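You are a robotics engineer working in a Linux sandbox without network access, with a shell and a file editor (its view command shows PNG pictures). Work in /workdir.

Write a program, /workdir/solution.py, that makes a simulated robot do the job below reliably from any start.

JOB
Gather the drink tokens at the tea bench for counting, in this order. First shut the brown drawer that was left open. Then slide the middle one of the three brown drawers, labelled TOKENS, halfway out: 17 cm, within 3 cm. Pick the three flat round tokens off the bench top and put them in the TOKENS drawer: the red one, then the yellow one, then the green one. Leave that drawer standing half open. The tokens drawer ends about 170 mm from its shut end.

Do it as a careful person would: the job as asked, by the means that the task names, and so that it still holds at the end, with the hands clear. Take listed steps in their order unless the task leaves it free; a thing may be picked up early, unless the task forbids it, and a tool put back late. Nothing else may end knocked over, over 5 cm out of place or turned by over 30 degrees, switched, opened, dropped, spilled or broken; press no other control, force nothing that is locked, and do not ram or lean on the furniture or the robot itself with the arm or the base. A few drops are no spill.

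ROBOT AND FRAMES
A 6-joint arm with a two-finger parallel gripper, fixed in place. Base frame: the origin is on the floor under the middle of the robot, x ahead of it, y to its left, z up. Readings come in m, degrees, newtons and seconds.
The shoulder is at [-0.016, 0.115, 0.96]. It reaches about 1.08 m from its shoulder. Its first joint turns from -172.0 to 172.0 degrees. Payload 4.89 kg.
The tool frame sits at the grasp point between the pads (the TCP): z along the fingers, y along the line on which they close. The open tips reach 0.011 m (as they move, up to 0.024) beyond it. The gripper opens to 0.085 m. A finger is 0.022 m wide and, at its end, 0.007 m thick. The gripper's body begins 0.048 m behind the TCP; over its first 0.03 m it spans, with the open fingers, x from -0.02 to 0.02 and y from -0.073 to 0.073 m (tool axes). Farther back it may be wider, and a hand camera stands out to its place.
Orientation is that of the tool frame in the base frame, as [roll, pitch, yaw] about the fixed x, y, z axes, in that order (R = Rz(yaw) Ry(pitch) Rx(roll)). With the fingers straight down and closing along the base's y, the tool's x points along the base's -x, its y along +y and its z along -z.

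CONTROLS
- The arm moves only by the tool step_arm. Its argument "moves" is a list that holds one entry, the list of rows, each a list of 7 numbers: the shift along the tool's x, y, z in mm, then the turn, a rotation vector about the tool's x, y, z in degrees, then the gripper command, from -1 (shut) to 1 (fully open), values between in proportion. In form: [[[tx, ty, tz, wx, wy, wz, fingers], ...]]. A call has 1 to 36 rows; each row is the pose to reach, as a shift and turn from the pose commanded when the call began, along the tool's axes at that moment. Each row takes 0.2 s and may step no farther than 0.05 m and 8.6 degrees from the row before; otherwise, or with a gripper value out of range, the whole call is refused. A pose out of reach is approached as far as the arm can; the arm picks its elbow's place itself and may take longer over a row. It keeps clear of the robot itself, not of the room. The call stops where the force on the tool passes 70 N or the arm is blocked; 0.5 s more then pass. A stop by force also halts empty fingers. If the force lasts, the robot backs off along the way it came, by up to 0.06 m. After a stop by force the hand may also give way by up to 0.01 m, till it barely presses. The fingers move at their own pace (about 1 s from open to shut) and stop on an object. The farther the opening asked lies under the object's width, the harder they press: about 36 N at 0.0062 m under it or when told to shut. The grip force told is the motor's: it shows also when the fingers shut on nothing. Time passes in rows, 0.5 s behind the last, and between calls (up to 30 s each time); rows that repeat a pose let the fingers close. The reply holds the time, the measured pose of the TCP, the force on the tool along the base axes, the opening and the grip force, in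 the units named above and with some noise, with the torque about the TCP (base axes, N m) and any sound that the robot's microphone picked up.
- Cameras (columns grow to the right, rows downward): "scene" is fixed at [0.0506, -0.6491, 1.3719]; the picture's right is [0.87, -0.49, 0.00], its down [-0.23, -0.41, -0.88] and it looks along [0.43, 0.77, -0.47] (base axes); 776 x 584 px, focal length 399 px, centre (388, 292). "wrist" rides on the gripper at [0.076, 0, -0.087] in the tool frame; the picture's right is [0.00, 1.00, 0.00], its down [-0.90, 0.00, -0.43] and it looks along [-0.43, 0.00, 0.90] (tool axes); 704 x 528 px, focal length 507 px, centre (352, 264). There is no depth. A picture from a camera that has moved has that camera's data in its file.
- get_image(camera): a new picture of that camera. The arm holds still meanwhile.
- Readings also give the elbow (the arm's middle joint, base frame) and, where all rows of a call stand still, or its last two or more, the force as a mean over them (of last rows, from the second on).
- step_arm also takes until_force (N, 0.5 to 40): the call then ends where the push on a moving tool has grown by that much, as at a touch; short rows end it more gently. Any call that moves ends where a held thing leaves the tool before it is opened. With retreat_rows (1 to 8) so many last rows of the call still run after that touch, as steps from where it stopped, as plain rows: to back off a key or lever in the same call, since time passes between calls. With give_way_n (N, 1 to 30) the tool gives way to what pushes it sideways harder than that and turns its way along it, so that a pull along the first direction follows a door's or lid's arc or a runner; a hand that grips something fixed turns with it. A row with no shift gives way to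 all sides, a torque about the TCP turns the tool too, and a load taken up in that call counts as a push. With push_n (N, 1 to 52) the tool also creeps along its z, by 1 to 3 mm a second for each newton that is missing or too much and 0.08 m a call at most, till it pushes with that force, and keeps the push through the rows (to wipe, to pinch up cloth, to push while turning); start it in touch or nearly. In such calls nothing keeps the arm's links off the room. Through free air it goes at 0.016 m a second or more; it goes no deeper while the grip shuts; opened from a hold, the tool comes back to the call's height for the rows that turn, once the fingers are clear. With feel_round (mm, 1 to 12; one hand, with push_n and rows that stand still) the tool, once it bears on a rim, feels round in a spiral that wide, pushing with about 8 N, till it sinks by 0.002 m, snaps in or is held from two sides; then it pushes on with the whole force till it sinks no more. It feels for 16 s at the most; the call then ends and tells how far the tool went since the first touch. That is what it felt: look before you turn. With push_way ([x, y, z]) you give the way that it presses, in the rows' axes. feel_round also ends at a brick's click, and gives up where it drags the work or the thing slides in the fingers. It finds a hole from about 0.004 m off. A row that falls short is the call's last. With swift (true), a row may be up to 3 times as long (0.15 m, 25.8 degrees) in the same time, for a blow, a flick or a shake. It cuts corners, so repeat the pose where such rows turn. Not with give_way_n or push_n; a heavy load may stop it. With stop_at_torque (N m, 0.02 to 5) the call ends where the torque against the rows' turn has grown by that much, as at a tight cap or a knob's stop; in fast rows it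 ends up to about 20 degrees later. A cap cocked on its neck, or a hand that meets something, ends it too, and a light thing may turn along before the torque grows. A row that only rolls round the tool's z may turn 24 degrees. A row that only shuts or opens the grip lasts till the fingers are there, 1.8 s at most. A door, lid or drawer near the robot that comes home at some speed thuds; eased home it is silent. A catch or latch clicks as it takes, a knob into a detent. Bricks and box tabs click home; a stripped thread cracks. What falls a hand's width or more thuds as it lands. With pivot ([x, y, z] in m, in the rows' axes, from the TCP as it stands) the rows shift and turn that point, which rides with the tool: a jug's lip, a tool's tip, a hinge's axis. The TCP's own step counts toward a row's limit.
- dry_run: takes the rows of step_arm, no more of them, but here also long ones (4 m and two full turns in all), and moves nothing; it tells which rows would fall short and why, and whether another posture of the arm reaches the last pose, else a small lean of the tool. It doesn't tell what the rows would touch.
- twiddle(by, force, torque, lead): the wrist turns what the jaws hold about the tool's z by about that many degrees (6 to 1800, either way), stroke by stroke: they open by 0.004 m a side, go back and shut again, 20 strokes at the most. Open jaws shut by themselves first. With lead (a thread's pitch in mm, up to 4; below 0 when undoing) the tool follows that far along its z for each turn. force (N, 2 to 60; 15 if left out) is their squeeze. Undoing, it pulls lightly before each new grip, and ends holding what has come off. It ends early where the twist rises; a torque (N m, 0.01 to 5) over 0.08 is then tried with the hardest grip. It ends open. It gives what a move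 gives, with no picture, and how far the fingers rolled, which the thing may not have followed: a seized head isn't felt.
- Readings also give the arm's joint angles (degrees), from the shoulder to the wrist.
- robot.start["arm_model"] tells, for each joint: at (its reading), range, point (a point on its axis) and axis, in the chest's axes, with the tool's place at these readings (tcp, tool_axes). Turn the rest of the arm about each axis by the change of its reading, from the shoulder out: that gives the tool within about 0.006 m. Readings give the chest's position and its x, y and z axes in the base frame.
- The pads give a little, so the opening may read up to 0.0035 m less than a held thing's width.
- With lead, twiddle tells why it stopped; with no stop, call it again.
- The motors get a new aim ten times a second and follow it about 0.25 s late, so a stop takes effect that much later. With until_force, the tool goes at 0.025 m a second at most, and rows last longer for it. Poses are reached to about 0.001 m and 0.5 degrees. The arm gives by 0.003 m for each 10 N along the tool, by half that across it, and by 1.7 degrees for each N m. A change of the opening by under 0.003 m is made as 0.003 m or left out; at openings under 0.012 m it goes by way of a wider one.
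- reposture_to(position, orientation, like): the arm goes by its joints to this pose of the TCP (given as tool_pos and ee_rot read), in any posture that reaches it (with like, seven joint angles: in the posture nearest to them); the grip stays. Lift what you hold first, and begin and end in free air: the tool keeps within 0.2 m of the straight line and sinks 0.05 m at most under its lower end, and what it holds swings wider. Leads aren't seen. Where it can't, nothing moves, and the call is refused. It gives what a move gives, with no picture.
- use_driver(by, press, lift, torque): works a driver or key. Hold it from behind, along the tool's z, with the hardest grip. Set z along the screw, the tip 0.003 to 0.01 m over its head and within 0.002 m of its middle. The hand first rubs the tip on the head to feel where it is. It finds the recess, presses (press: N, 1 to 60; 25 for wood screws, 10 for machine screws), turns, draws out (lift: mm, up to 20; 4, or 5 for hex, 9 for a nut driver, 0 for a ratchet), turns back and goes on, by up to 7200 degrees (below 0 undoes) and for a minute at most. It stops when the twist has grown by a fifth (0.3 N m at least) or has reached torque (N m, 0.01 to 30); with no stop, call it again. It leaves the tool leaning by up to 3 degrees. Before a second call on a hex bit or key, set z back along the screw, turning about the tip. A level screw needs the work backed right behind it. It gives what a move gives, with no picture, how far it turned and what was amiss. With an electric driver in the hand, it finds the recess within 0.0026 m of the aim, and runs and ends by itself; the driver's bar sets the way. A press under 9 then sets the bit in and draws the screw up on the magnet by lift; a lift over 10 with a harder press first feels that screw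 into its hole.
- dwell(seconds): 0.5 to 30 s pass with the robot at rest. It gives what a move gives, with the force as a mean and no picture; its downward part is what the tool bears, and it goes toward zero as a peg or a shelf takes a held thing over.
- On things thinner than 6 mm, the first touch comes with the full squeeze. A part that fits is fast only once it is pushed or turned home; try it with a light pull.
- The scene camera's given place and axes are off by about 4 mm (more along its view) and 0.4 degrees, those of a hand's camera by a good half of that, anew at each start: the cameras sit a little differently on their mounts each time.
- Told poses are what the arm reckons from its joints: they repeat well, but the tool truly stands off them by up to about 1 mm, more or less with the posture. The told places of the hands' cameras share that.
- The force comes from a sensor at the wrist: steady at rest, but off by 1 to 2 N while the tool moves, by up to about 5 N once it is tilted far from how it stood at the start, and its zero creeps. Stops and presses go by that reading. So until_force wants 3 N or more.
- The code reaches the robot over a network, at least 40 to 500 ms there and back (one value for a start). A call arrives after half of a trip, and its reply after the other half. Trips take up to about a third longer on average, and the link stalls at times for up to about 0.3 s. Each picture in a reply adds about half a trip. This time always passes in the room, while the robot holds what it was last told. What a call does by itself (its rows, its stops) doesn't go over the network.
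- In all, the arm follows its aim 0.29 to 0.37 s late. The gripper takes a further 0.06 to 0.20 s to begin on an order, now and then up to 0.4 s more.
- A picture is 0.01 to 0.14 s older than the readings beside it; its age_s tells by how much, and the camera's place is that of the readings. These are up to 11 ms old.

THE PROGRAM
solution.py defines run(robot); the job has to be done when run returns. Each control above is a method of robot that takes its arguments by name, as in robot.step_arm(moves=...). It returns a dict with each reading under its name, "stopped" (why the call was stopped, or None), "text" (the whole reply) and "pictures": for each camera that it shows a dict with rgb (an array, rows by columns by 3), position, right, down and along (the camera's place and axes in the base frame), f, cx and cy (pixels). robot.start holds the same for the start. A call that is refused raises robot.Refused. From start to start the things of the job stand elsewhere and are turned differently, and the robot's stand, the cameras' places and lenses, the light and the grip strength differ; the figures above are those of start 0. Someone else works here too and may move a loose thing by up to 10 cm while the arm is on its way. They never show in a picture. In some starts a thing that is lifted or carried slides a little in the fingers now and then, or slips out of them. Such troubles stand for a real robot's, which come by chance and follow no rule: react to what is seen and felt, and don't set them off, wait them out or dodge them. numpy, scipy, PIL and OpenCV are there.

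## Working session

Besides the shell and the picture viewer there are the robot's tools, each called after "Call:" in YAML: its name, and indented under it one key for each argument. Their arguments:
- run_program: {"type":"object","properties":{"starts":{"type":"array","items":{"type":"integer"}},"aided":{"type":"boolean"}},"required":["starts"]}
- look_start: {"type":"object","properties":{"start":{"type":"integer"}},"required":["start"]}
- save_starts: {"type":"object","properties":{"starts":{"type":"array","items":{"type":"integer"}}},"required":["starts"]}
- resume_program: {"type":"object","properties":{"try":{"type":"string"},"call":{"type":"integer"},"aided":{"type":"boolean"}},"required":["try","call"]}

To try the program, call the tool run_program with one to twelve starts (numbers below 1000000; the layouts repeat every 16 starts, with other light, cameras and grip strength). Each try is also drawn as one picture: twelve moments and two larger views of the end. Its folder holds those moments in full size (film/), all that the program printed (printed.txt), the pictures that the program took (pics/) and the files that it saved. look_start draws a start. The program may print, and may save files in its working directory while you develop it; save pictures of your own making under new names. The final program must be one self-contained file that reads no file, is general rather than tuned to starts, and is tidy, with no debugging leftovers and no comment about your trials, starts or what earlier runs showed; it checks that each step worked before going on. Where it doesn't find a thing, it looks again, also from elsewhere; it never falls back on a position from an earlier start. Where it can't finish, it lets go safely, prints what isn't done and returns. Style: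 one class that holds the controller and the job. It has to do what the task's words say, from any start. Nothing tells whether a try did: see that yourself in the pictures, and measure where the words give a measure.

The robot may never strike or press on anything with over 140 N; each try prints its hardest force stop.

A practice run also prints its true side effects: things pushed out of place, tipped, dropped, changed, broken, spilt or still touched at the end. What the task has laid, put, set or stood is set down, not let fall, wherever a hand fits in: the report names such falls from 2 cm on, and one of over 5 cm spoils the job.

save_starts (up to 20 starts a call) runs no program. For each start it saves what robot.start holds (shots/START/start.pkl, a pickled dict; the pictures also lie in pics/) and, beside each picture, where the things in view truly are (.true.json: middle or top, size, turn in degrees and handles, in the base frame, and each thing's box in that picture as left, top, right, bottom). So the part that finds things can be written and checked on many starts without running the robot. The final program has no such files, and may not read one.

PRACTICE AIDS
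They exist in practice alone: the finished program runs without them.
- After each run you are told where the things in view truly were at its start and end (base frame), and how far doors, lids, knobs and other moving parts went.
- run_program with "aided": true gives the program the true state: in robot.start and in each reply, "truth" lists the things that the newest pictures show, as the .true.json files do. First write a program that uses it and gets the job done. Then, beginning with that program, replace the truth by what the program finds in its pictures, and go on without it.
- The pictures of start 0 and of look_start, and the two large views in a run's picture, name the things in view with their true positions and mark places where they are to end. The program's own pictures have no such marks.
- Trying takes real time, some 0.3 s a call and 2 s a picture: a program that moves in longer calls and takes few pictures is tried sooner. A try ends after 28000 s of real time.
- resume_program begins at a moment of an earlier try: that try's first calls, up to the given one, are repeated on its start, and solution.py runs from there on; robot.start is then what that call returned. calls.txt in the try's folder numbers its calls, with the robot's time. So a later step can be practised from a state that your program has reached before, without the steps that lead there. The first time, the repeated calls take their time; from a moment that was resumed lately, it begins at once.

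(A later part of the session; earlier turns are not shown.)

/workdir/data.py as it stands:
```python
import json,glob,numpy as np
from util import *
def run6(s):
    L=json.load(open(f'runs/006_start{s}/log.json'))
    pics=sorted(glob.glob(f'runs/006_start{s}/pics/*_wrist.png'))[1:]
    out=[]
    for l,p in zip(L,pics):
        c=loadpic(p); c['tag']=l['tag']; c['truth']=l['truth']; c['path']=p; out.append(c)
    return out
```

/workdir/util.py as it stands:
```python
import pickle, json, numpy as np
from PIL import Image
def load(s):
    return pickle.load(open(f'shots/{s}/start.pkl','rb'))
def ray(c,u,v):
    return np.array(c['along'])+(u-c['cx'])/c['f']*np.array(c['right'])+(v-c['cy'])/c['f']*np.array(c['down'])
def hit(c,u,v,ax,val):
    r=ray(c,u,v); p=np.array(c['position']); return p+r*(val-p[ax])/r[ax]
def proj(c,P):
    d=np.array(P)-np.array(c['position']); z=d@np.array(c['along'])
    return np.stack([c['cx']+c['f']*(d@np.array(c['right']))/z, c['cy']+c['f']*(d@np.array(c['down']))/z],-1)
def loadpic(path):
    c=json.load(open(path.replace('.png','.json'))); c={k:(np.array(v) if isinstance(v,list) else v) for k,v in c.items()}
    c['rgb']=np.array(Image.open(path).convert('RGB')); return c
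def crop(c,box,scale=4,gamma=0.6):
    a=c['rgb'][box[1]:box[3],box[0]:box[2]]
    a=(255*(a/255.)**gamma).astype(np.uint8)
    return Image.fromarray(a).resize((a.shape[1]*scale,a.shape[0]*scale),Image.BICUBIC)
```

```bash
cd /workdir && cat > main.py <<'E'
"""Shut the open drawer, half open the TOKENS drawer and put the three tokens in it.

Once the drawers are found, all places are in the bench frame: its origin is on the
front edge of the bench top above the middle drawer, x runs into the bench, z is up.
"""
import numpy as np
from scipy import ndimage
from scipy.optimize import least_squares
from scipy.spatial.transform import Rotation

# The hand (m): its widest opening, half a pad's width, a finger's thickness, and
# how far the tips of the half shut fingers reach beyond the TCP.
WIDE, PAD, FINGER, TIP = 0.085, 0.011, 0.007, 0.0225
DOWN = np.diag([-1.0, 1.0, -1.0])
UP = np.array([0.0, 0.0, 1.0])

# The furniture and the tokens (m, bench frame).
HANDLE_X, HANDLE_Z, BAR_RADIUS = 0.010, -0.158, 0.005
FRONT_X, FLOOR_Z = 0.040, -0.195
TOKEN_WIDTH, TOKEN_HEIGHT = 0.032, 0.004
COLOURS = ("red", "yellow", "green")

# Finger openings round a handle and round a token, the hand's distance from a handle
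# while it looks at it, and the TCP's height with the tips on the bench and in a carry.
HANDLE_GAP, TOKEN_GAP = 0.032, 0.052
STAND_OFF = 0.09
TOUCH_Z, CARRY_Z = 0.0212, 0.038

# The hand passes between the bench's edge and the drawer's front only in the upper
# part of the allowed 0.14 to 0.20 m, leaning, and with its camera turned along the gap.
OPENING, OPENING_SLACK = 0.188, 0.007
SLOT_LEAN = 9
SLOT_PATH = ((-0.079, CARRY_Z, 46), (-0.079, -0.050, 46), (-0.078, -0.108, 46),
             (-0.073, -0.122, 55), (-0.073, -0.158, 55))  # x, z, yaw
SET_DOWN_X, SET_DOWN_Y = -0.077, (-0.115, 0.148)

# Millimetre grids (x, y) for top views of the bench top and of the drawer's floor.
BENCH_GRID = np.arange(-0.02, 0.34, 0.001), np.arange(-0.6, 0.6, 0.001)
FLOOR_GRID = np.arange(-0.120, 0.04, 0.001), np.arange(-0.205, 0.205, 0.001)


class TeaBench:
    def __init__(self, robot):
        self.robot = robot
        self.reading = robot.start
        self.gap = WIDE
        self.origin, self.axes = np.zeros(3), np.eye(3)
        self.bow = self.bow_shape()
        self.spare_handle = None  # of the drawer that was left open
        self.opening = 0.0
        self.opening_bias = None  # opening as felt, less opening as seen
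        self.contents = None  # top view of the TOKENS drawer, one map for each colour
        self.tokens = {}  # where each token was last seen on the bench

    # ---------------------------------------------------------------- the job

    def do_job(self):
        steps = [("find the three drawers", self.find_drawers),
                 ("shut the open drawer", self.shut_open_drawer),
                 ("slide the TOKENS drawer halfway out", self.open_tokens_drawer)]
        steps += [(f"put the {colour} token in the drawer", lambda c=colour: self.stow(c))
                  for colour in COLOURS]
        steps += [("draw the hand clear", lambda: self.rise(0.2))]
        for done, (_, step) in enumerate(steps):
            try:
                step()
            except (RuntimeError, self.robot.Refused) as trouble:
                print(f"Stopped: {trouble}.")
                print("Not done: " + "; ".join(name for name, _ in steps[done:]) + ".")
                self.give_up()
                return
        print(f"Done. The TOKENS drawer stands {self.opening * 1000:.0f} mm open.")

    def give_up(self):
        """Lay a held token back on the bench and lift the hand away."""
        try:
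            self.rise(CARRY_Z)
            if self.holds_token():
                self.go([([0.05, self.pose()[0][1], CARRY_Z], DOWN)])
                self.lay_on_bench()
            self.rise(0.2)
        except (RuntimeError, self.robot.Refused) as trouble:
            print(f"The hand is not clear: {trouble}.")

    def find_drawers(self):
        """Look along the bench for three handles in a row, and set up the bench frame."""
        rounds = (((0.37, 1.10, 20), ((0.30, 0), (0.13, 0), (-0.04, 0), (-0.21, -15), (-0.38, -15))),
                  ((0.40, 1.16, 12), ((-0.50, -20), (-0.28, -10), (-0.10, 0), (0.20, 0), (0.45, 10))))
        sightings = []
        for (x, z, lean), stations in rounds:
            for y, yaw in stations:
                station = [([x, y, z], self.downward(yaw, lean))]
                if self.in_reach(station):
                    self.go(station, WIDE)
                    sightings += self.handles_in(self.look())
            row = self.handle_row(sightings)
            if row is not None:
                inward = self.turn("z", np.median(row[:, 3]))[:, 0]
                right, middle, left = row[:, :3]
                opened, shut = sorted((left, right), key=lambda handle: handle @ inward)
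                self.set_frame(middle, shut)
                self.spare_handle = (opened - self.origin) @ self.axes
                return
        raise RuntimeError("three drawer handles in a row were not found")

    def shut_open_drawer(self):
        for force in (20, 30, 40):
            handle, facing = self.approach_handle(self.spare_handle)
            home, travel = False, 0.0
            try:
                if self.grip_handle(handle, facing):
                    way = HANDLE_X - handle[0]
                    travel = self.slide(way - 0.025) if way > 0.03 else 0.0
                    start = self.pose()[0]
                    home = self.feel_along([0.05, 0, 0], force, stride=0.003)
                    travel += self.pose()[0][0] - start[0]
            finally:
                self.leave_handle()
            self.spare_handle = self.sight_handle(handle + [travel, 0, 0])
            if home and self.spare_handle[0] > HANDLE_X - 0.015:
                return
        raise RuntimeError("the open drawer does not go home")

    def open_tokens_drawer(self):
        handle, facing = self.approach_handle(self.tokens_handle())
        self.set_frame(handle, self.spare_handle)
        self.feel_front(facing)
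        self.adjust_opening(facing)
        self.view_drawer()
        self.keep_opening()

    def stow(self, colour):
        """Bring one token from the bench into the drawer, picking it up anew if it slips."""
        for _ in range(8):
            before, lane = self.contents, self.free_lane()
            self.pick(colour)
            if not self.carry_to_edge(colour, lane):
                print(f"The {colour} token slipped while over the bench.")
                continue
            if not self.set_down(lane):
                print(f"The {colour} token slipped out on its way into the drawer.")
            for side in (0.0, -0.06, 0.06):
                self.view_drawer(side)
                if self.has_gained(before[colour], self.contents[colour]):
                    self.tokens.pop(colour, None)
                    self.keep_opening()
                    return
            self.keep_opening()
        raise RuntimeError(f"the {colour} token keeps slipping")

    # ---------------------------------------------------------------- drawers

    def set_frame(self, middle, shut):
        """Put the bench frame on the middle handle, square to its line to another shut one."""
        along = (shut - middle) * np.sign(shut[1] - middle[1])
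        middle = self.origin + self.axes @ middle
        self.axes = self.axes @ self.turn("z", np.degrees(np.arctan2(-along[0], along[1])))
        self.origin = middle - self.axes @ [HANDLE_X, 0, HANDLE_Z]

    def tokens_handle(self):
        return np.array([HANDLE_X - self.opening, 0, HANDLE_Z])

    def approach_handle(self, handle):
        """Stand off from a handle, fingers across its bar; give its place and the hand's facing."""
        self.rise(0.05)
        on_the_left = (self.origin + self.axes @ handle)[1] > 0.05
        for slant in (0, -20, 20) if on_the_left else (30, 40, 20, 0):
            facing = self.downward(0, 52) @ self.turn("z", 90) @ self.turn("y", slant)
            stand = handle - STAND_OFF * facing[:, 2]
            path = [([stand[0], stand[1], 0.05], facing), (stand, facing)]
            if self.in_reach(path + [(handle, facing)]):
                self.go(path, HANDLE_GAP)
                return self.sight_handle(handle), facing
        raise RuntimeError("a drawer's handle is out of reach")

    def feel_front(self, facing):
        """Touch the shut drawer's front with a fingertip, to fix the bench frame's x."""
        lead = np.abs(facing[0]) @ [PAD, HANDLE_GAP / 2 + FINGER, TIP]
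        handle = self.tokens_handle()
        self.go([(handle - 0.04 * facing[:, 2], facing)])
        touched = self.feel([(handle + 0.015 * facing[:, 2], facing)], 5, stride=0.003)
        error = self.pose()[0][0] + lead - FRONT_X
        if not touched or abs(error) > 0.012:
            self.leave_handle()
            raise RuntimeError("the drawer's front is not where it was seen")
        self.origin = self.origin + self.axes @ [error, 0, 0]

    def grip_handle(self, handle, facing):
        self.feel([(handle - 0.008 * facing[:, 2], facing)], 10)
        self.fingers(0.0, rows=6, give_way_n=4)
        return self.holds_handle()

    def holds_handle(self):
        return abs(self.reading["finger_gap"] - 2 * BAR_RADIUS) < 0.004

    def slide(self, way):
        """Move the held drawer along its runners; give how far the hand went."""
        start, facing = self.pose()
        self.follow([(start + [way, 0, 0], facing)], stride=0.012)
        return self.pose()[0][0] - start[0]

    def leave_handle(self):
        self.fingers(HANDLE_GAP)
        place, facing = self.pose()
        self.follow([(place - (STAND_OFF - 0.008) * facing[:, 2], facing)])

    def adjust_opening(self, facing):
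        try:
            if self.grip_handle(self.tokens_handle(), facing):
                self.opening -= self.slide(self.opening - OPENING)
        finally:
            self.leave_handle()

    def keep_opening(self):
        """Set the TOKENS drawer right by its handle if it was seen to stand off its mark."""
        corrections = 0
        while abs(self.opening - OPENING) > OPENING_SLACK:
            if corrections == 3:
                raise RuntimeError("the TOKENS drawer does not stay half open")
            corrections += 1
            self.adjust_opening(self.approach_handle(self.tokens_handle())[1])
            self.view_drawer()

    def view_drawer(self, side=0.0):
        """Look down on the TOKENS drawer: how far out it stands and what lies in it."""
        self.rise(0.06)
        self.go([([-0.08, side, 0.10], self.downward(0, -10))], WIDE)
        view = self.look()
        seen = HANDLE_X - self.sight_handle(self.tokens_handle(), view, within=0.25)[0]
        if self.opening_bias is None and abs(self.opening - seen) < 0.012:
            self.opening_bias = self.opening - seen
        self.opening = seen + (self.opening_bias or 0.0)
        xs, ys = FLOOR_GRID
        floor = self.top_view(view, xs + OPENING - self.opening, ys, FLOOR_Z + TOKEN_HEIGHT / 2)
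        floor = np.log(floor + 10)
        cast = np.median(floor - floor.mean(axis=2, keepdims=True), axis=(0, 1))
        self.contents = self.tints(floor - cast)

    def free_lane(self):
        """The y at which a token can be set down farthest from those in the drawer."""
        xs, ys = FLOOR_GRID
        taken = ndimage.binary_opening(np.max(list(self.contents.values()), axis=0) > 0.1, iterations=2)
        row = np.searchsorted(xs, SET_DOWN_X + self.opening - OPENING)
        room = np.minimum(ndimage.distance_transform_edt(~taken)[row], 40) - 5 * np.abs(ys)
        allowed = (ys > SET_DOWN_Y[0]) & (ys < SET_DOWN_Y[1])
        return ys[allowed][room[allowed].argmax()]

    @staticmethod
    def has_gained(before, after):
        """Whether a patch of colour, a third of a token at least, is new in the drawer."""
        new = ndimage.binary_opening(after - ndimage.maximum_filter(before, 5) > 0.07, iterations=2)
        return new.sum() > np.pi * (TOKEN_WIDTH * 500) ** 2 / 3

    # ---------------------------------------------------------------- tokens

    def find_token(self, colour):
        """Look where the token was last seen, else over the bench, and then from close by."""
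        stations = [(0.0, y, 5) for y in (0.0, 0.2, -0.2)]
        stations += [(-0.08, y, 25) for y in (-0.35, -0.1, 0.1, 0.35)]
        self.rise(0.06)
        while True:
            if colour in self.tokens:
                token = self.tokens.pop(colour)
                grip, facing, _ = self.plan_grasp(token)
                self.go([(grip + 0.05 * facing[:, 0] - 0.08 * facing[:, 2] + 0.02 * UP, facing)], WIDE)
                token = self.sight_token(colour)
                if token is not None:
                    return token
            if not stations:
                raise RuntimeError(f"the {colour} token was not found on the bench")
            x, y, lean = stations.pop(0)
            station = [([x, y, 0.21], self.downward(0, lean))]
            if self.in_reach(station):
                self.go(station, WIDE)
                self.sight_token(colour)

    def plan_grasp(self, token):
        """TCP place, facing and lean that take a token by its rim, clear of its neighbours."""
        outward = token + self.origin @ self.axes
        radial = np.degrees(np.arctan2(outward[1], outward[0]))
        others = [other - token for other in self.tokens.values()
                  if np.linalg.norm(other - token) > TOKEN_WIDTH / 2]
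        footprint = np.array([PAD, TOKEN_GAP / 2 + FINGER]) + TOKEN_WIDTH / 2 + 0.006

        def crowding(yaw):
            offsets = [np.abs(other @ self.turn("z", yaw))[:2] for other in others]
            return sum(max(0.0, min(footprint - offset)) for offset in offsets)

        yaw = min(radial + np.array([0, 30, -30, 60, -60, 90]), key=crowding)
        for lean in (0, 12, 22, 32):
            facing = self.downward(radial if lean else yaw, lean)
            grip = token - facing @ [PAD - 0.003 if lean else 0.0, 0, TOUCH_Z - TOKEN_HEIGHT / 2]
            spare = 0.01 * self.turn("z", radial)[:, 0]
            if self.in_reach([(grip + spare + 0.02 * UP, facing), (grip + spare, facing)]):
                return grip, facing, lean
        raise RuntimeError("a token is out of reach")

    def pick(self, colour):
        """End with the token held just above the bench. It may be moved meanwhile."""
        token = None
        for _ in range(10):
            if token is None:
                token = self.find_token(colour)
            grip, facing, lean = self.plan_grasp(token)
            self.go([(grip + 0.02 * UP, facing)], TOKEN_GAP)
            aimed, token = token, self.sight_token(colour)
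            if token is None or np.linalg.norm(token - aimed) > 0.008:
                continue
            if self.pinch(colour, token, grip + token - aimed, facing, lean):
                if not lean:
                    return
                self.bring_nearer(colour)
            token = None
        raise RuntimeError(f"the {colour} token could not be picked up")

    def pinch(self, colour, token, grip, facing, lean):
        """Go down round the token till the tips touch the bench, shut the fingers and lift."""
        self.go([(grip + 0.011 * UP, facing)])
        touched = self.feel_along(-0.022 * UP, 4, stride=0.002)
        height = self.pose()[0][2]
        seen = self.sight_token(colour)
        if not touched or seen is None or np.linalg.norm(seen - token) > 0.004:
            return False
        if not lean:
            self.origin = self.origin + (height - TOUCH_Z) * UP
        self.shift(0.0015 * UP)
        self.fingers(0.0)
        if self.holds_token():
            self.shift((CARRY_Z - self.pose()[0][2]) * UP, stride=0.005)
        if self.holds_token():
            return True
        self.fingers(TOKEN_GAP)
        return False

    def bring_nearer(self, colour):
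        """Lay a token that only a leaning hand reaches down again, closer to the drawer."""
        way = [0.05, 0, CARRY_Z] - self.pose()[0]
        self.shift(way * min(1.0, 0.12 / np.linalg.norm(way)), stride=0.02)
        self.tokens[colour] = self.under_fingers()
        self.lay_on_bench()

    def lay_on_bench(self):
        if self.holds_token():
            self.feel_along(-0.03 * UP, 4, stride=0.002)
            self.shift(0.001 * UP)
        self.fingers(TOKEN_GAP)

    def carry_to_edge(self, colour, lane):
        """Carry the token low over the bench to the edge; tell whether it is still held."""
        self.go([([0.035, lane, CARRY_Z], self.slot_facing(SLOT_PATH[0][2]))], stride=0.03)
        self.tokens[colour] = self.under_fingers()
        return self.holds_token()

    def set_down(self, lane):
        """Take the token through the gap and let go on the floor; false if it slipped out."""
        for offset in (0.0, -0.004, 0.004):
            path = [(np.array([x + offset, lane, z]), self.slot_facing(yaw)) for x, z, yaw in SLOT_PATH]
            try:
                self.go(path[:2], stride=0.025)
                caught = self.holds_token() and self.feel(path[2:], 5)
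                landed = self.holds_token() and not caught and self.feel_along(-0.02 * UP, 4, stride=0.002)
                if not self.holds_token():
                    return False
                if landed:
                    self.shift(0.001 * UP)
                    self.fingers(TOKEN_WIDTH + 0.009)
                    return True
            finally:
                self.climb_out(path)
        raise RuntimeError("the hand does not get down into the drawer")

    def climb_out(self, path):
        for offset in (0.0, 0.003, -0.003):
            height = self.pose()[0][2]
            way = [(place + [offset, 0, 0], facing) for place, facing in path[:0:-1] if place[2] > height]
            if not way or not self.feel(way, 8):
                self.rise(CARRY_Z)
                return
        raise RuntimeError("the hand is caught in the drawer")

    def slot_facing(self, yaw):
        return self.turn("y", SLOT_LEAN) @ self.downward(yaw)

    def holds_token(self):
        return self.gap == 0.0 and abs(self.reading["finger_gap"] - TOKEN_WIDTH) < 0.006

    def under_fingers(self):
        place, facing = self.pose()
        return np.append((place + TIP * facing[:, 2])[:2], TOKEN_HEIGHT / 2)

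    # ---------------------------------------------------------------- seeing

    def look(self):
        """A wrist picture, with its camera given in the bench frame."""
        view = dict(self.robot.get_image(camera="wrist")["pictures"]["wrist"])
        view["position"] = np.asarray(view["position"]) - self.origin
        for name in ("position", "right", "down", "along"):
            view[name] = np.asarray(view[name]) @ self.axes
        return view

    @staticmethod
    def project(view, points):
        offset = points - view["position"]
        depth = np.maximum(offset @ view["along"], 1e-3)
        return (view["cx"] + view["f"] * (offset @ view["right"]) / depth,
                view["cy"] + view["f"] * (offset @ view["down"]) / depth, depth)

    def top_view(self, view, xs, ys, z):
        """The picture as it falls on a level grid; black where the grid is out of view."""
        u, v, _ = self.project(view, np.stack(np.meshgrid(xs, ys, [z], indexing="ij"), -1)[:, :, 0])
        planes = [ndimage.map_coordinates(view["rgb"][..., k].astype(float), [v - 0.5, u - 0.5], order=1)
                  for k in range(3)]
        return ndimage.gaussian_filter(np.stack(planes, -1), (0.7, 0.7, 0))

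    @staticmethod
    def tints(rgb):
        r, g, b = np.moveaxis(rgb, -1, 0)
        return {"red": r - np.maximum(g, b), "yellow": np.minimum(r, g) - b, "green": g - np.maximum(r, b)}

    def sight_token(self, colour):
        """Note all tokens in a new picture; give the place of this one, or None."""
        found = self.tokens_in(self.look())
        self.tokens.update(found)
        return found.get(colour)

    def tokens_in(self, view):
        """The place of the clearest token-sized disc of each colour on the bench top."""
        xs, ys = BENCH_GRID
        rgb = self.top_view(view, xs, ys, TOKEN_HEIGHT / 2)
        chroma = np.ptp(rgb, axis=2)
        masks = [chroma > level for level in (22, 32, 45, 65, 90)]
        masks += [chroma + rgb.max(axis=2) > level for level in (130, 170, 210)]
        discs = {}
        for mask in masks:
            labels, _ = ndimage.label(ndimage.binary_fill_holes(mask))
            for label, box in enumerate(ndimage.find_objects(labels), 1):
                if not all(25 < side.stop - side.start < 50 for side in box):
                    continue
                cells = np.argwhere(labels[box] == label) + [box[0].start, box[1].start]
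                short, long = 4 * np.sqrt(np.linalg.eigvalsh(np.cov(cells.T)))
                is_disc = 29 < short < 36 and long < 42 and len(cells) > 0.99 * np.pi * short * long / 4
                place = np.append(cells.mean(axis=0) / 1000 + [xs[0], ys[0]], TOKEN_HEIGHT / 2)
                tints = self.tints(rgb[tuple(cells.T)].mean(axis=0))
                colour = max(tints, key=tints.get)
                if is_disc and place[0] > 0 and tints[colour] > 15:
                    discs.setdefault(colour, []).append((tints[colour], place))
        found = {}
        for colour, hits in discs.items():
            best = max(hits, key=lambda hit: hit[0])[1]
            found[colour] = np.median([p for _, p in hits if np.linalg.norm(p - best) < 0.01], axis=0)
        return found

    @staticmethod
    def bow_shape(half=0.045, bend=0.012, leg=0.028):
        """Points along the middle of a bow handle, from the middle of its bar."""
        arc = np.linspace(0, np.pi / 2, 9)
        x = np.r_[np.zeros(14), bend * (1 - np.cos(arc)), np.linspace(bend, leg, 8)]
        y = np.r_[np.linspace(0, half - bend, 14), half - bend + bend * np.sin(arc), np.full(8, half)]
        return np.c_[np.r_[x, x], np.r_[y, -y], np.zeros(2 * len(x))]

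    @staticmethod
    def brass_mask(rgb):
        """Pixels yellower than their surroundings, with the highlights that run between them."""
        rgb = ndimage.gaussian_filter(rgb.astype(float), (1, 1, 0)) + 8

        def excess(plane):
            around = ndimage.median_filter(plane[::8, ::8], 11)
            return plane - ndimage.zoom(around, np.divide(plane.shape, around.shape), order=1)

        brass = excess(np.log(rgb[..., 1] / rgb[..., 2])) > 0.22
        shine = (excess(np.log(rgb[..., 1])) > 0.7) & ndimage.binary_dilation(brass, iterations=3)
        return ndimage.binary_fill_holes(ndimage.binary_closing(brass | shine, iterations=3))

    def handles_in(self, view):
        """Each brass bow handle that is wholly in the picture, as x, y, z and yaw."""
        labels, _ = ndimage.label(self.brass_mask(view["rgb"]))
        handles = []
        for label, box in enumerate(ndimage.find_objects(labels), 1):
            large = max(side.stop - side.start for side in box) > 40
            whole = all(5 < side.start and side.stop < size - 5 for side, size in zip(box, labels.shape))
            if large and whole:
                handle = self.fit_handle(view, labels == label)
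                if handle is not None:
                    handles.append(handle)
        return handles

    def fit_handle(self, view, blob):
        """Lay the bow's outline over a blob, and give its place if the two agree."""
        v, u = np.nonzero(ndimage.binary_dilation(blob, iterations=6))
        step = len(u) // 1500 + 1
        inside, u, v = blob[v, u][::step], u[::step] + 0.5, v[::step] + 0.5

        def bow_at(place):
            return self.project(view, place[:3] + self.bow @ self.turn("z", place[3]).T)

        def outline(place):
            bow_u, bow_v, depth = bow_at(place)
            within = view["f"] * BAR_RADIUS / depth - np.hypot(u[:, None] - bow_u, v[:, None] - bow_v)
            return np.clip(0.5 + within.max(axis=1) / 4, 0, 1)

        def size_ratio(place):
            bow_u, bow_v, _ = bow_at(place)
            return abs(np.log((bow_u.var() + bow_v.var()) / (u[inside].var() + v[inside].var()))) / 2

        ray = (view["along"] + (u[inside].mean() - view["cx"]) / view["f"] * view["right"]
               + (v[inside].mean() - view["cy"]) / view["f"] * view["down"])
        guesses = [np.append(view["position"] + depth * ray - self.bow.mean(axis=0), 0.0)
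                   for depth in np.geomspace(0.12, 1.0, 45)]
        place = least_squares(lambda p: outline(p) - inside, min(guesses, key=size_ratio),
                              x_scale=[0.002, 0.002, 0.002, 2], max_nfev=40).x
        covered = outline(place) > 0.5
        overlap = (covered & inside).sum() / (covered | inside).sum()
        return place if overlap > 0.7 and size_ratio(place) < 0.2 and abs(place[3]) < 35 else None

    def sight_handle(self, expected, view=None, within=0.04):
        """The place of the handle nearest to where one is expected; looks again from nearby."""
        start, facing = self.pose()
        for offset in (None, [-0.02, 0, 0.02], [-0.02, 0.03, 0.02], [-0.02, -0.03, 0.04]):
            if offset is not None:
                self.follow([(start + offset, facing)])
            if offset is not None or view is None:
                view = self.look()
            near = [h[:3] for h in self.handles_in(view) if np.linalg.norm(h[:3] - expected) < within]
            if near:
                if offset is not None:
                    self.follow([(start, facing)])
                return min(near, key=lambda handle: np.linalg.norm(handle - expected))
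        raise RuntimeError("a drawer's handle was lost from sight")

    @staticmethod
    def handle_row(sightings):
        """Three evenly spaced handles at one height, from right to left, or None."""
        groups = []
        for sighting in sorted(sightings, key=lambda handle: handle[1]):
            if abs(sighting[2] - np.median([other[2] for other in sightings])) > 0.03:
                continue
            if groups and np.linalg.norm(groups[-1][0][:3] - sighting[:3]) < 0.06:
                groups[-1].append(sighting)
            else:
                groups.append([sighting])
        if len(groups) != 3:
            return None
        row = np.array([np.median(group, axis=0) for group in groups])
        spacing = np.diff(row[:, 1])
        return row if abs(spacing[0] - spacing[1]) < 0.1 else None

    # ---------------------------------------------------------------- moving

    @staticmethod
    def turn(axis, degrees):
        return Rotation.from_euler(axis, degrees, degrees=True).as_matrix()

    def downward(self, yaw=0.0, lean=0.0):
        """Fingers down, their tips leaning by so many degrees toward the direction yaw."""
        return self.turn("z", yaw) @ self.turn("y", -lean) @ DOWN

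    def pose(self):
        facing = Rotation.from_euler("xyz", self.reading["ee_rot"], degrees=True).as_matrix()
        return (np.asarray(self.reading["tool_pos"]) - self.origin) @ self.axes, self.axes.T @ facing

    def rows(self, poses):
        start, facing = self.pose()
        return [[*((np.asarray(place) - start) @ facing * 1000).tolist(),
                 *Rotation.from_matrix(facing.T @ turned).as_rotvec(degrees=True).tolist(),
                 2 * self.gap / WIDE - 1] for place, turned in poses]

    def in_reach(self, poses):
        return "every row is in reach" in self.robot.dry_run(moves=[self.rows(poses)])["text"]

    def follow(self, poses, stride=0.04, **stops):
        """Go through the poses in steps that rows allow; give why it stopped short, or None."""
        steps, (start, facing) = [], self.pose()
        for place, turned in poses:
            way = np.asarray(place) - start
            swing = Rotation.from_matrix(facing.T @ turned).as_rotvec()
            count = int(max(np.linalg.norm(way) / stride, np.degrees(np.linalg.norm(swing)) / 7)) + 1
            steps += [(start + way * part, facing @ Rotation.from_rotvec(swing * part).as_matrix())
                      for part in np.arange(1, count + 1) / count]
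            start, facing = start + way, turned
        for first in range(0, len(steps), 36):
            self.reading = self.robot.step_arm(moves=[self.rows(steps[first:first + 36])], **stops)
            if self.reading["stopped"]:
                break
        return self.reading["stopped"]

    def go(self, poses, gap=None, stride=0.04):
        """Move through free air. Only the loss of a held token may end the move early."""
        held = self.holds_token()
        self.gap = self.gap if gap is None else gap
        stopped = self.follow(poses, stride)
        if held and not self.holds_token():
            return
        if not stopped and np.linalg.norm(self.pose()[0] - poses[-1][0]) > 0.003:
            stopped = self.follow(poses[-1:], stride)
        if stopped or np.linalg.norm(self.pose()[0] - poses[-1][0]) > 0.02:
            raise RuntimeError(f"the arm did not get where it was sent ({stopped or 'out of reach'})")

    def shift(self, way, stride=0.04):
        place, facing = self.pose()
        self.go([(place + way, facing)], stride=stride)

    def rise(self, height):
        if height - self.pose()[0][2] > 0.003:
            self.shift((height - self.pose()[0][2]) * UP)

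    def feel(self, poses, force, stride=0.01):
        """Move slowly through the poses; tell whether something stopped the hand on the way."""
        return bool(self.follow(poses, stride, until_force=force))

    def feel_along(self, way, force, stride):
        place, facing = self.pose()
        return self.feel([(place + way, facing)], force, stride)

    def fingers(self, gap, rows=1, **options):
        self.gap = gap
        self.reading = self.robot.step_arm(moves=[self.rows([self.pose()] * rows)], **options)


def run(robot):
    TeaBench(robot).do_job()
E
cat > /tmp/f.py <<'E'
from data import *
import main, types, time
def mk():
    r=types.SimpleNamespace(start={}); return main.TeaBench(r)
def inframe(t,c):
    v=dict(c); v['position']=c['position']-t.origin
    for n in ('position','right','down','along'): v[n]=v[n]@t.axes
    return v
for s in range(1,9):
    P=run6(s); t=mk()
    h=np.array([x for x in P[7]['truth'] if x['name']=='tokens drawer'][0]['handles'][0])
    S=[x for c in P[:5] for x in t.handles_in(c)]
    row=t.handle_row(S)
    print(s,len(S),np.round((row[:,:3]-h-[[0,-.451,0],[0,0,0],[-.15,.451,0]])*1000,1).tolist(),np.round(row[:,3],1))
    print('   close',[np.round((x[:3]-h-o)*1000,1).tolist() for c,o in zip(P[5:9],([-.15,.451,0],[0,.451,0],[0,0,0],[-.185,0,0])) for x in t.handles_in(c)])
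    t.set_frame(h,h+[0,.451,0])
    for i,c in enumerate(P):
        if c['tag'] not in('sweep','near','hover','down','lost'): continue
        F=t.tokens_in(inframe(t,c))
        for x in c['truth']:
            if x['name']=='drink token' and x['centre'][2]>0.9:
                u,v=proj(c,x['centre'])
                if not any(np.linalg.norm(p+t.origin-x['centre'])<0.01 for p in F.values()) and 40<u<664 and 30<v<500: print('   miss',i,c['tag'],round(u),round(v))
        for k,p in F.items():
            if not any(np.linalg.norm(p+t.origin-x['centre'])<0.01 for x in c['truth']): print('   false',i,k,p)
E
PYTHONPATH=. python3 /tmp/f.py
```

```text
1 7 [[6.3, -1.4, -0.8], [2.3, 3.8, 2.2], [1.0, 3.7, 3.1]] [ 0.1 -0.4  0. ]
   close [[-0.1, 1.5, 2.4], [0.4, 1.2, 1.6], [0.6, -0.2, 2.2], [3.1, 3.7, -0.4]]Traceback (most recent call last):
  File "/tmp/f.py", line 25, in <module>
    if not any(np.linalg.norm(p+t.origin-x['centre'])<0.01 for x in c['truth']): print('   false',i,k,p)
           ~~~^^^^^^^^^^^^^^^^^^^^^^^^^^^^^^^^^^^^^^^^^^^^^^^^^^^^^^^^^^^^^^^^^
  File "/tmp/f.py", line 25, in <genexpr>
    if not any(np.linalg.norm(p+t.origin-x['centre'])<0.01 for x in c['truth']): print('   false',i,k,p)
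                                         ~^^^^^^^^^^
KeyError: 'centre'
```

```bash
cd /workdir && python3 - <<'E'
s=open('main.py').read()
a=s.index('    @staticmethod\n    def handle_row'); b=s.index('    # ---------------------------------------------------------------- moving')
s=s[:a]+'''    @staticmethod
    def handle_row(sightings):
        """The most often seen three handles in an even row, from right to left, or None."""
        groups = []
        for sighting in sorted(sightings, key=lambda handle: handle[1]):
            group = next((g for g in groups if np.linalg.norm(g[0][:3] - sighting[:3]) < 0.06), None)
            if group is None:
                groups.append([sighting])
            else:
                group.append(sighting)
        for three in sorted(combinations(groups, 3), key=lambda three: -sum(map(len, three))):
            row = np.array([np.median(group, axis=0) for group in three])
            spacing = np.diff(row[:, 1])
            if np.ptp(row[:, 2]) < 0.03 and np.ptp(spacing) < 0.1 and spacing.min() > 0.2:
                return row
        return None

'''+s[b:]
s=s.replace('import numpy as np\n','from itertools import combinations\n\nimport numpy as np\n',1)
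open('main.py','w').write(s)
E
cat > dbg.py <<'E'


import sys as _sys
class _Spy:
    def __init__(self, robot):
        self._r = robot; self.start = robot.start; self.Refused = robot.Refused; self.f = open('log.txt', 'w'); self.job = None
    def who(self):
        n = []; f = _sys._getframe(2)
        while f and f.f_code.co_name not in ('do_job', 'run'):
            if f.f_code.co_name not in ('follow', 'go', 'feel', 'feel_along', 'look', '<lambda>', 'shift'): n.append(f.f_code.co_name)
            f = f.f_back
        return '<'.join(n[:3])
    def w(self, *a): print(*a, file=self.f, flush=True)
    def step_arm(self, moves, **k):
        r = self._r.step_arm(moves=moves, **k)
        p = (np.array(r['tool_pos']) - self.job.origin) @ self.job.axes
        self.w(f"{r['clock']:6.1f}", self.who(), len(moves[0]), k or '', np.round(p * 1000, 1).tolist(), r['ee_rot'], 'F', r['force'], 'gap', r['finger_gap'], (r['stopped'] or '')[:48], *[l for l in r['text'].split('\n') if 'sound' in l or 'hear' in l or 'thud' in l])
        return r
    def dry_run(self, moves):
        r = self._r.dry_run(moves=moves)
        if 'every row is in reach' not in r['text']: self.w('       dry', self.who(), r['text'][:200].replace('\n', ' '))
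        return r
    def get_image(self, camera):
        r = self._r.get_image(camera=camera); self.w('       pic', self.who(), r.get('taken')); return r
class Logged(TeaBench):
    def sight_token(self, colour):
        r = super().sight_token(colour); self.robot.w('         token', colour, None if r is None else np.round(r[:2] * 1000, 1).tolist(), None if r is None else np.round((self.origin + self.axes @ r), 4).tolist()); return r
    def sight_handle(self, *a, **k):
        r = super().sight_handle(*a, **k); self.robot.w('         handle', np.round(r * 1000, 1).tolist()); return r
    def view_drawer(self, side=0.0):
        super().view_drawer(side); self.robot.w('         opening', round(self.opening, 4), 'bias', self.opening_bias, 'origin', np.round(self.origin, 4).tolist(), 'yaw', round(np.degrees(np.arcsin(self.axes[1, 0])), 2), 'lane', round(self.free_lane(), 3))
    def has_gained(self, before, after):
        new = ndimage.binary_opening(after - ndimage.maximum_filter(before, 5) > 0.07, iterations=2)
        self.robot.w('         gain', int(new.sum()), round(float(np.median(after[new])), 2) if new.any() else 0)
        return super().has_gained(before, after)
def run(robot):
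    spy = _Spy(robot); spy.job = Logged(spy); spy.job.do_job()
E
cat main.py dbg.py > solution.py
```

```text
(no output)
```

Call:
run_program:
  starts: [2]

```text
start 2: the program ran to its end; ended at 204 s after 129 calls; force stops 0; side effects: tea token was dropped, not set down; drink token was let fall 21 cm into its place; picture: runs/008_start2/film.png
truly, at the start (base frame, m): spoons drawer middle [0.678, 0.221, 0.764], slid to 0.15 (shut 0.0, open 0.336); tokens drawer middle [0.828, -0.23, 0.764], slid to 0.0 (shut 0.0, open 0.336); drink token middle [0.692, -0.014, 0.922], turned -121.0 degrees; drink token middle [0.725, -0.208, 0.922], turned 87.0 degrees; drink token middle [0.668, -0.367, 0.922], turned 96.0 degrees
truly, at the end (base frame, m): spoons drawer middle [0.828, 0.221, 0.764], slid to 0.0 (shut 0.0, open 0.336); tokens drawer middle [0.64, -0.23, 0.764], slid to 0.1884 (shut 0.0, open 0.336); drink token middle [0.653, -0.085, 0.727], turned -75.0 degrees; inside of the tokens drawer top [0.685, -0.23, 0.725], turned 0.0 degrees; drink token middle [0.561, -0.193, 0.727], turned 156.0 degrees; drink token middle [0.559, -0.133, 0.727], turned 175.0 degrees; drink token middle [0.583, -0.221, 0.727], turned 1.0 degrees; drink token middle [0.582, -0.26, 0.727], turned -102.0 degrees; drink token middle [0.629, -0.221, 0.727], turned -106.0 degrees; drink token middle [0.628, -0.263, 0.727], turned 139.0 degrees; drink token middle [0.585, -0.152, 0.727], turned -178.0 degrees; drink token middle [0.583, -0.327, 0.727], turned -54.0 degrees; drink token middle [0.626, -0.15, 0.727], turned 146.0 degrees; drink token middle [0.668, -0.216, 0.727], turned -119.0 degrees; drink token middle [0.669, -0.261, 0.727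], turned 174.0 degrees; drink token middle [0.625, -0.327, 0.727], turned -104.0 degrees
truly, parts that move: spoons drawer slides from 0 (shut) to 336 (open) mm: 150 at the start, -0 to 150.4 on the way, 0 at the end; tokens drawer slides from 0 (shut) to 336 (open) mm: 0 at the start, 0 to 188.4 on the way, 188.4 at the end; coffee cupboard door turns from 0 (shut) to 110 (open) degrees: 0 at the start, 0 to 0 on the way, 0 at the end; tea cupboard door turns from 0 (shut) to 110 (open) degrees: 0 at the start, 0 to 0 on the way, 0 at the end; matches drawer slides from 0 (shut) to 336 (open) mm: 0 at the start, 0 to 0 on the way, 0 at the end
The red token slipped out on its way into the drawer.
Done. The TOKENS drawer stands 188 mm open.
```

```bash
cd /workdir && cat runs/008_start2/log.txt | cut -c1-230 | sed -n 1,125p
```

```text
   4.5 find_drawers 16  [369.6, 300.3, 1099.7] [-179.9, 19.8, -180.0] F [-1.3, -0.1, 0.0] gap 0.0851 
       pic find_drawers 
   7.4 find_drawers 5  [370.6, 130.0, 1099.9] [179.9, 20.2, -179.8] F [-0.5, -0.3, -0.2] gap 0.0851 
       pic find_drawers 
  10.3 find_drawers 5  [369.3, -40.2, 1100.0] [179.9, 20.0, 179.9] F [-0.5, -0.4, 0.1] gap 0.0851 
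       pic find_drawers 
  13.2 find_drawers 5  [369.9, -210.7, 1100.4] [180.0, 20.0, 165.0] F [-1.0, -0.4, 0.0] gap 0.0851 
       pic find_drawers 
  16.1 find_drawers 5  [369.3, -379.2, 1099.7] [180.0, 20.0, 165.0] F [-0.7, -0.1, -0.9] gap 0.0851 
       pic find_drawers 
  22.2 approach_handle<shut_open_drawer 20  [-209.4, 452.6, -101.6] [128.1, 0.3, 90.0] F [-1.8, -0.5, 0.7] gap 0.0323 
       pic sight_handle<sight_handle<approach_handle 
         handle [-143.6, 451.3, -159.2]
  27.1 grip_handle<shut_open_drawer 8 {'until_force': 10} [-148.9, 450.6, -155.4] [127.9, -0.3, 90.0] F [-2.5, -0.5, 1.0] gap 0.0323 
  29.8 fingers<grip_handle<shut_open_drawer 6 {'give_way_n': 4} [-148.3, 450.7, -154.0] [127.8, 0.0, 90.2] F [-0.4, -0.8, 4.8] gap 0.0097 
  32.9 slide<shut_open_drawer 11  [-21.0, 450.2, -153.9] [127.8, 0.2, 90.3] F [-4.6, -1.4, 4.2] gap 0.0097 
  36.2 shut_open_drawer 17 {'until_force': 20} [2.2, 450.4, -154.4] [128.1, 0.2, 90.3] F [-3.3, -1.6, 4.3] gap 0.0097 stopped in row 12: the force on the tool changed
  37.7 fingers<leave_handle<shut_open_drawer 1  [2.4, 450.4, -155.4] [127.8, 0.0, 90.4] F [-2.4, -0.7, 0.9] gap 0.0323 
  39.2 leave_handle<shut_open_drawer 3  [-62.5, 450.9, -104.7] [127.7, 0.0, 90.4] F [-1.9, 0.1, 0.3] gap 0.0323 
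       pic sight_handle<sight_handle<shut_open_drawer 
         handle [6.7, 450.8, -159.8]
  41.7 rise<approach_handle<open_tokens_drawer 4  [-62.1, 450.4, 50.3] [127.9, 0.0, 90.4] F [-2.0, -0.9, 0.9] gap 0.0323 
  46.6 approach_handle<open_tokens_drawer 18  [-52.7, -44.6, -111.6] [123.9, -17.9, 114.4] F [-2.6, 0.6, 1.6] gap 0.0323 
       pic sight_handle<sight_handle<approach_handle 
         handle [6.8, 0.8, -160.4]
  48.6 feel_front<open_tokens_drawer 2  [-17.0, -19.2, -136.3] [124.1, -17.8, 114.9] F [-3.0, 0.7, 2.2] gap 0.0323 
  52.0 feel_front<open_tokens_drawer 19 {'until_force': 5} [3.6, -5.1, -153.8] [124.0, -17.8, 114.9] F [-3.9, 1.3, 2.5] gap 0.0319 stopped in row 13: the force on the tool changed
  53.2 grip_handle<adjust_opening<open_tokens_drawer 1 {'until_force': 10} [4.4, -3.8, -153.5] [124.1, -18.4, 114.3] F [-2.9, 0.8, 1.8] gap 0.0323 
  55.7 fingers<grip_handle<adjust_opening 6 {'give_way_n': 4} [6.0, -4.0, -151.5] [124.4, -17.9, 114.5] F [-1.1, 0.9, 5.9] gap 0.0097 
  59.9 slide<adjust_opening<open_tokens_drawer 16  [-182.1, -2.9, -151.2] [124.3, -17.8, 114.5] F [-0.4, -0.8, 5.6] gap 0.0097 
  62.2 fingers<leave_handle<adjust_opening 1  [-182.3, -2.8, -151.2] [124.4, -17.7, 114.6] F [-2.3, 0.5, 1.9] gap 0.0323 
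  63.8 leave_handle<adjust_opening<open_tokens_drawer 3  [-239.1, -43.4, -108.0] [124.4, -18.2, 114.5] F [-3.3, 0.5, 1.3] gap 0.0323 
  65.7 rise<view_drawer<view_drawer 5  [-239.3, -44.0, 59.3] [124.6, -18.2, 114.4] F [-3.1, 0.4, 1.7] gap 0.0323 
  69.5 view_drawer<view_drawer<open_tokens_drawer 14  [-79.1, -0.7, 101.1] [179.9, -9.6, 179.9] F [0.0, 0.0, 0.8] gap 0.0847 
       pic view_drawer<view_drawer<open_tokens_drawer 
         handle [-174.9, 1.9, -159.7]
         opening 0.1881 bias 0.0032206461095020955 origin [0.64, -0.2353, 0.9163] yaw 0.19 lane 0.046
  72.2 find_token<pick<stow 4  [0.1, 0.3, 209.2] [179.8, 4.5, -179.9] F [-0.1, -0.6, 0.0] gap 0.0847 
       pic sight_token<sight_token<find_token 
         token red None None
  75.2 find_token<pick<stow 5  [-0.9, 200.1, 209.3] [-179.7, 5.2, -179.9] F [-0.3, -0.3, 0.1] gap 0.0847 
       pic sight_token<sight_token<find_token 
         token red [59.2, 217.2] [0.6985, -0.0179, 0.9183]
  77.8 find_token<pick<stow 3  [8.7, 218.5, 121.5] [179.6, 0.1, 178.9] F [-0.1, 0.0, 0.7] gap 0.0847 
       pic sight_token<sight_token<find_token 
         token red [59.3, 217.0] [0.6987, -0.018, 0.9183]
  80.3 pick<stow 3  [59.7, 216.4, 40.9] [-179.9, -0.1, 178.3] F [-0.4, -0.1, 0.4] gap 0.0519 
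       pic sight_token<sight_token<pick 
         token red [58.5, 217.6] [0.6979, -0.0175, 0.9183]
  82.2 pinch<pick<stow 1  [58.8, 218.1, 32.6] [-179.9, 0.0, 178.9] F [-0.1, -0.3, 0.3] gap 0.0519 
  84.6 pinch<pick<stow 12 {'until_force': 4} [58.8, 218.2, 24.0] [-180.0, 0.0, 178.8] F [-0.1, -0.1, 0.9] gap 0.0519 stopped in row 8: the force on the tool changed 
       pic sight_token<sight_token<pinch 
         token red [58.8, 217.8] [0.6981, -0.0172, 0.9183]
  86.4 pinch<pick<stow 1  [58.6, 218.0, 22.4] [-179.9, 0.0, 178.8] F [0.0, -0.2, 0.3] gap 0.0519 
  88.2 fingers<pinch<pick 1  [59.3, 217.9, 24.0] [-180.0, 0.0, 178.9] F [-0.4, 0.8, 3.7] gap 0.0312 
  89.7 pinch<pick<stow 3  [59.1, 218.0, 36.9] [-179.9, 0.1, 178.9] F [-0.3, -0.2, -0.8] gap 0.0312 
  92.0 carry_to_edge<stow 7  [34.4, 45.3, 38.3] [173.6, -6.2, -133.9] F [-0.1, 0.3, 0.7] gap 0.0312 
  93.8 set_down<stow 9  [-77.8, 46.2, 36.4] [173.8, -6.0, -133.5] F [0.8, -0.1, 0.3] gap 0.0 stopped in row 6: the held thing left the tool;  heard: thud
  95.0 rise<view_drawer<view_drawer 1  [-78.3, 46.4, 60.5] [173.8, -6.1, -133.5] F [-0.1, -0.2, 0.0] gap 0.0 
  97.3 view_drawer<view_drawer<stow 7  [-80.0, -0.4, 100.1] [180.0, -9.9, -180.0] F [-0.7, -0.1, 0.4] gap 0.0847 
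       pic view_drawer<view_drawer<stow 
         handle [-174.9, 2.0, -162.4]
         opening 0.1882 bias 0.0032206461095020955 origin [0.64, -0.2353, 0.9191] yaw 0.19 lane 0.046
         gain 917 0.83
 100.3 find_token<pick<stow 4  [43.8, 35.8, 120.8] [-180.0, -0.1, 164.1] F [-0.3, -0.2, 0.2] gap 0.0847 
       pic sight_token<sight_token<find_token 
         token yellow [89.0, 22.1] [0.729, -0.2128, 0.9211]
 102.9 pick<stow 3  [88.9, 21.6, 41.3] [179.9, -0.1, 163.7] F [-0.1, -0.1, 0.3] gap 0.0519 
       pic sight_token<sight_token<pick 
         token yellow [88.5, 22.6] [0.7284, -0.2124, 0.9211]
 104.7 pinch<pick<stow 1  [88.6, 21.8, 32.5] [179.9, 0.0, 163.7] F [-0.3, 0.3, 0.7] gap 0.0519 
 107.2 pinch<pick<stow 12 {'until_force': 4} [88.8, 22.0, 21.1] [179.9, 0.0, 163.7] F [-0.6, 0.0, 0.8] gap 0.0519 stopped in row 8: the force on the tool changed 
       pic sight_token<sight_token<pinch 
         token yellow [88.5, 22.8] [0.7285, -0.2122, 0.9211]
 109.0 pinch<pick<stow 1  [88.6, 22.3, 22.3] [179.9, 0.0, 163.7] F [-0.6, 0.3, 0.4] gap 0.0519 
 110.8 fingers<pinch<pick 1  [88.8, 21.8, 24.2] [180.0, 0.1, 163.7] F [-0.2, 0.2, 3.6] gap 0.0312 
 112.3 pinch<pick<stow 3  [88.6, 22.1, 36.4] [180.0, 0.1, 163.7] F [0.1, -0.1, 0.0] gap 0.0312 
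 115.2 carry_to_edge<stow 10  [35.3, 46.6, 37.7] [173.8, -6.2, -133.9] F [-0.1, 0.2, 0.9] gap 0.0312 
 118.0 set_down<stow 9  [-79.4, 45.4, -49.4] [173.2, -6.4, -133.4] F [-0.4, 0.0, 0.7] gap 0.0312 
 123.3 set_down<stow 12 {'until_force': 5} [-72.9, 46.1, -157.8] [172.9, -5.1, -124.6] F [-0.3, 0.3, 0.9] gap 0.0312 
 125.4 set_down<stow 10 {'until_force': 4} [-72.7, 46.0, -165.6] [172.9, -5.1, -124.6] F [-0.1, 0.7, 2.3] gap 0.0312 stopped in row 7: the force on the tool changed 
 126.6 set_down<stow 1  [-72.6, 45.9, -164.7] [172.9, -5.1, -124.6] F [-0.1, 0.5, 0.7] gap 0.0312 
 128.1 fingers<set_down<stow 1  [-72.7, 45.9, -164.8] [172.9, -5.1, -124.6] F [-0.3, 0.7, 0.7] gap 0.0411 
 133.7 climb_out<set_down<stow 13 {'until_force': 8} [-79.1, 45.7, -49.9] [173.2, -6.2, -132.9] F [-0.1, -0.2, 0.8] gap 0.0411 
 135.3 rise<climb_out<set_down 3  [-79.0, 45.8, 38.2] [173.2, -6.2, -132.9] F [-0.4, 0.1, 0.2] gap 0.0411 
 136.4 rise<view_drawer<view_drawer 1  [-79.1, 46.1, 59.5] [173.2, -6.2, -132.9] F [-0.5, -0.2, 0.3] gap 0.0411 
 138.7 view_drawer<view_drawer<stow 7  [-80.1, 0.1, 100.5] [-180.0, -10.0, -179.9] F [0.0, -0.4, 0.8] gap 0.0851 
       pic view_drawer<view_drawer<stow 
         handle [-175.0, 2.0, -162.2]
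         opening 0.1882 bias 0.0032206461095020955 origin [0.64, -0.2353, 0.919] yaw 0.19 lane 0.104
         gain 884 0.45
 141.9 find_token<pick<stow 5  [-10.4, -113.8, 121.3] [-179.9, 0.1, 150.9] F [-0.8, 0.5, 0.5] gap 0.0851 
       pic sight_token<sight_token<find_token 
         token green [30.9, -137.5] [0.6714, -0.3727, 0.921]
 144.5 pick<stow 3  [30.4, -137.4, 40.7] [-179.9, 0.0, 151.0] F [-0.1, 0.1, 0.0] gap 0.0519 
       pic sight_token<sight_token<pick 
         token green [29.8, -136.9] [0.6703, -0.3721, 0.921]
 146.3 pinch<pick<stow 1  [30.4, -137.3, 32.9] [-179.9, 0.1, 151.0] F [0.1, -0.7, 0.8] gap 0.0519 
 148.8 pinch<pick<stow 12 {'until_force': 4} [29.8, -136.5, 21.2] [180.0, 0.0, 151.0] F [-0.3, 0.0, 1.3] gap 0.0519 stopped in row 8: the force on the tool changed 
       pic sight_token<sight_token<pinch 
         token green None None
 150.7 rise<find_token<pick 1  [29.9, -136.7, 59.7] [-179.9, 0.1, 151.0] F [-0.3, 0.1, -0.3] gap 0.0519 
 152.3 find_token<pick<stow 2  [-13.9, -113.1, 121.6] [179.8, 0.0, 151.0] F [0.3, 0.1, 0.4] gap 0.0851 
       pic sight_token<sight_token<find_token 
         token green [30.8, -137.6] [0.6713, -0.3727, 0.921]
 154.9 pick<stow 3  [30.6, -137.9, 41.6] [179.8, -0.3, 151.0] F [0.2, 0.0, 0.1] gap 0.0519 
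       pic sight_token<sight_token<pick 
         token green [29.5, -136.8] [0.6699, -0.372, 0.921]
 156.7 pinch<pick<stow 1  [29.7, -136.7, 31.9] [-179.9, 0.2, 151.0] F [-0.3, 0.1, 0.8] gap 0.0519 
 159.4 pinch<pick<stow 12 {'until_force': 4} [29.3, -136.8, 21.2] [-180.0, 0.2, 151.0] F [0.2, 0.1, 0.6] gap 0.0519 stopped in row 9: the force on the tool changed 
       pic sight_token<sight_token<pinch 
         token green None None
 161.2 rise<find_token<pick 1  [29.2, -136.1, 60.4] [-179.9, 0.3, 151.0] F [-0.4, 0.0, -0.4] gap 0.0519 
 162.9 find_token<pick<stow 2  [-13.5, -112.0, 121.3] [-179.7, 0.0, 150.5] F [0.0, 0.3, -0.1] gap 0.0851 
       pic sight_token<sight_token<find_token 
         token green [30.9, -137.8] [0.6713, -0.3729, 0.921]
 165.4 pick<stow 3  [31.2, -137.6, 40.4] [179.8, -0.1, 151.1] F [0.0, -0.3, 0.3] gap 0.0519 
       pic sight_token<sight_token<pick 
         token green [29.4, -136.6] [0.6699, -0.3717, 0.921]
 167.3 pinch<pick<stow 1  [29.2, -136.7, 32.5] [179.8, 0.0, 151.1] F [0.0, -0.1, 0.2] gap 0.0519 
 169.8 pinch<pick<stow 12 {'until_force': 4} [29.1, -136.3, 21.1] [179.9, 0.0, 151.1] F [0.3, -0.2, 0.5] gap 0.0519 stopped in row 8: the force on the tool changed 
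       pic sight_token<sight_token<pinch 
         token green [28.9, -135.9] [0.6694, -0.3711, 0.921]
 171.6 pinch<pick<stow 1  [29.0, -136.3, 22.5] [179.8, 0.0, 151.1] F [-0.4, 0.4, 0.5] gap 0.0519 
 173.3 fingers<pinch<pick 1  [29.4, -136.6, 24.2] [180.0, 0.0, 151.1] F [-0.8, 0.2, 2.8] gap 0.0317 
```

```bash
cd /workdir && cat > ex7.py <<'E'


def run(robot):
    spy = _Spy(robot); t = spy.job = Logged(spy)
    t.origin = np.array([0.64, -0.18, 0.92]); t.gap = TOKEN_GAP
    def truth(near):
        r = robot.get_image(camera='wrist')
        c = [np.array(x['centre']) - t.origin for x in r['truth'] if x['name'] == 'drink token']
        return min(c, key=lambda c: np.linalg.norm(c - near))
    def rel(tag):
        p, R = t.pose(); c = truth(p + 0.02 * R[:, 2])
        print(tag, t.reading['clock'], 'rel', np.round((c - p) @ R * 1000, 1), 'at', np.round(c * 1000), t.reading['finger_gap'])
    for attempt in range(4):
        tok = truth(t.under_fingers())
        t.rise(0.042)
        F = t.downward(-30); t.go([(tok + 0.04 * UP, F)], TOKEN_GAP)
        t.go([(tok + 0.03 * UP, F)]); t.feel_along(-0.022 * UP, 4, stride=0.002)
        t.shift(0.0015 * UP); t.fingers(0.0); t.shift(0.014 * UP, stride=0.005); rel('lifted')
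        y = tok[1]
        def at(c, R): return (np.array(c) - 0.0215 * R[:, 2], R)
        t.go([at([0.03, y, 0.022], t.downward(a)) for a in (-100, -170)]); rel('turned')
        if not t.holds_token(): continue
        Hs = [t.turn('y', -a) @ t.downward(180) for a in (0, 15, 30, 45, 60, 75, 90)]
        print(robot.dry_run(moves=[t.rows([at([0.03, y, 0.026], H) for H in Hs])])['text'])
        t.go([at([0.03, y, 0.026], H) for H in Hs]); rel('level'); print(t.reading['joint angles'])
        if not t.holds_token():
            t.go([at([0.03, y, 0.05], H) for H in Hs[::-1]] + [at([0.03, y, 0.05], t.downward(-100))]); continue
        t.feel_along(-0.016 * UP, 3, stride=0.001); rel('stood')
        t.fingers(0.037); rel('open')
        t.shift([0.013, 0, 0], stride=0.004); t.fingers(0.0); rel('regripped')
        t.shift(0.012 * UP, stride=0.005)
        t.go([at([0.04, y, 0.03], H) for H in Hs[::-1]] + [at([0.04, y, 0.02], t.downward(-90)), at([0.04, y, 0.02], t.downward(0))]); rel('upright')
        if t.holds_token(): break
    for k in range(8):
        t.go([([0.05, 0.25 if k % 2 else 0.0, 0.05], t.downward(0))], stride=0.03); rel('carried')
        if not t.holds_token(): break
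E
cat main.py dbg.py ex7.py > solution.py
```

```text
(no output)
```

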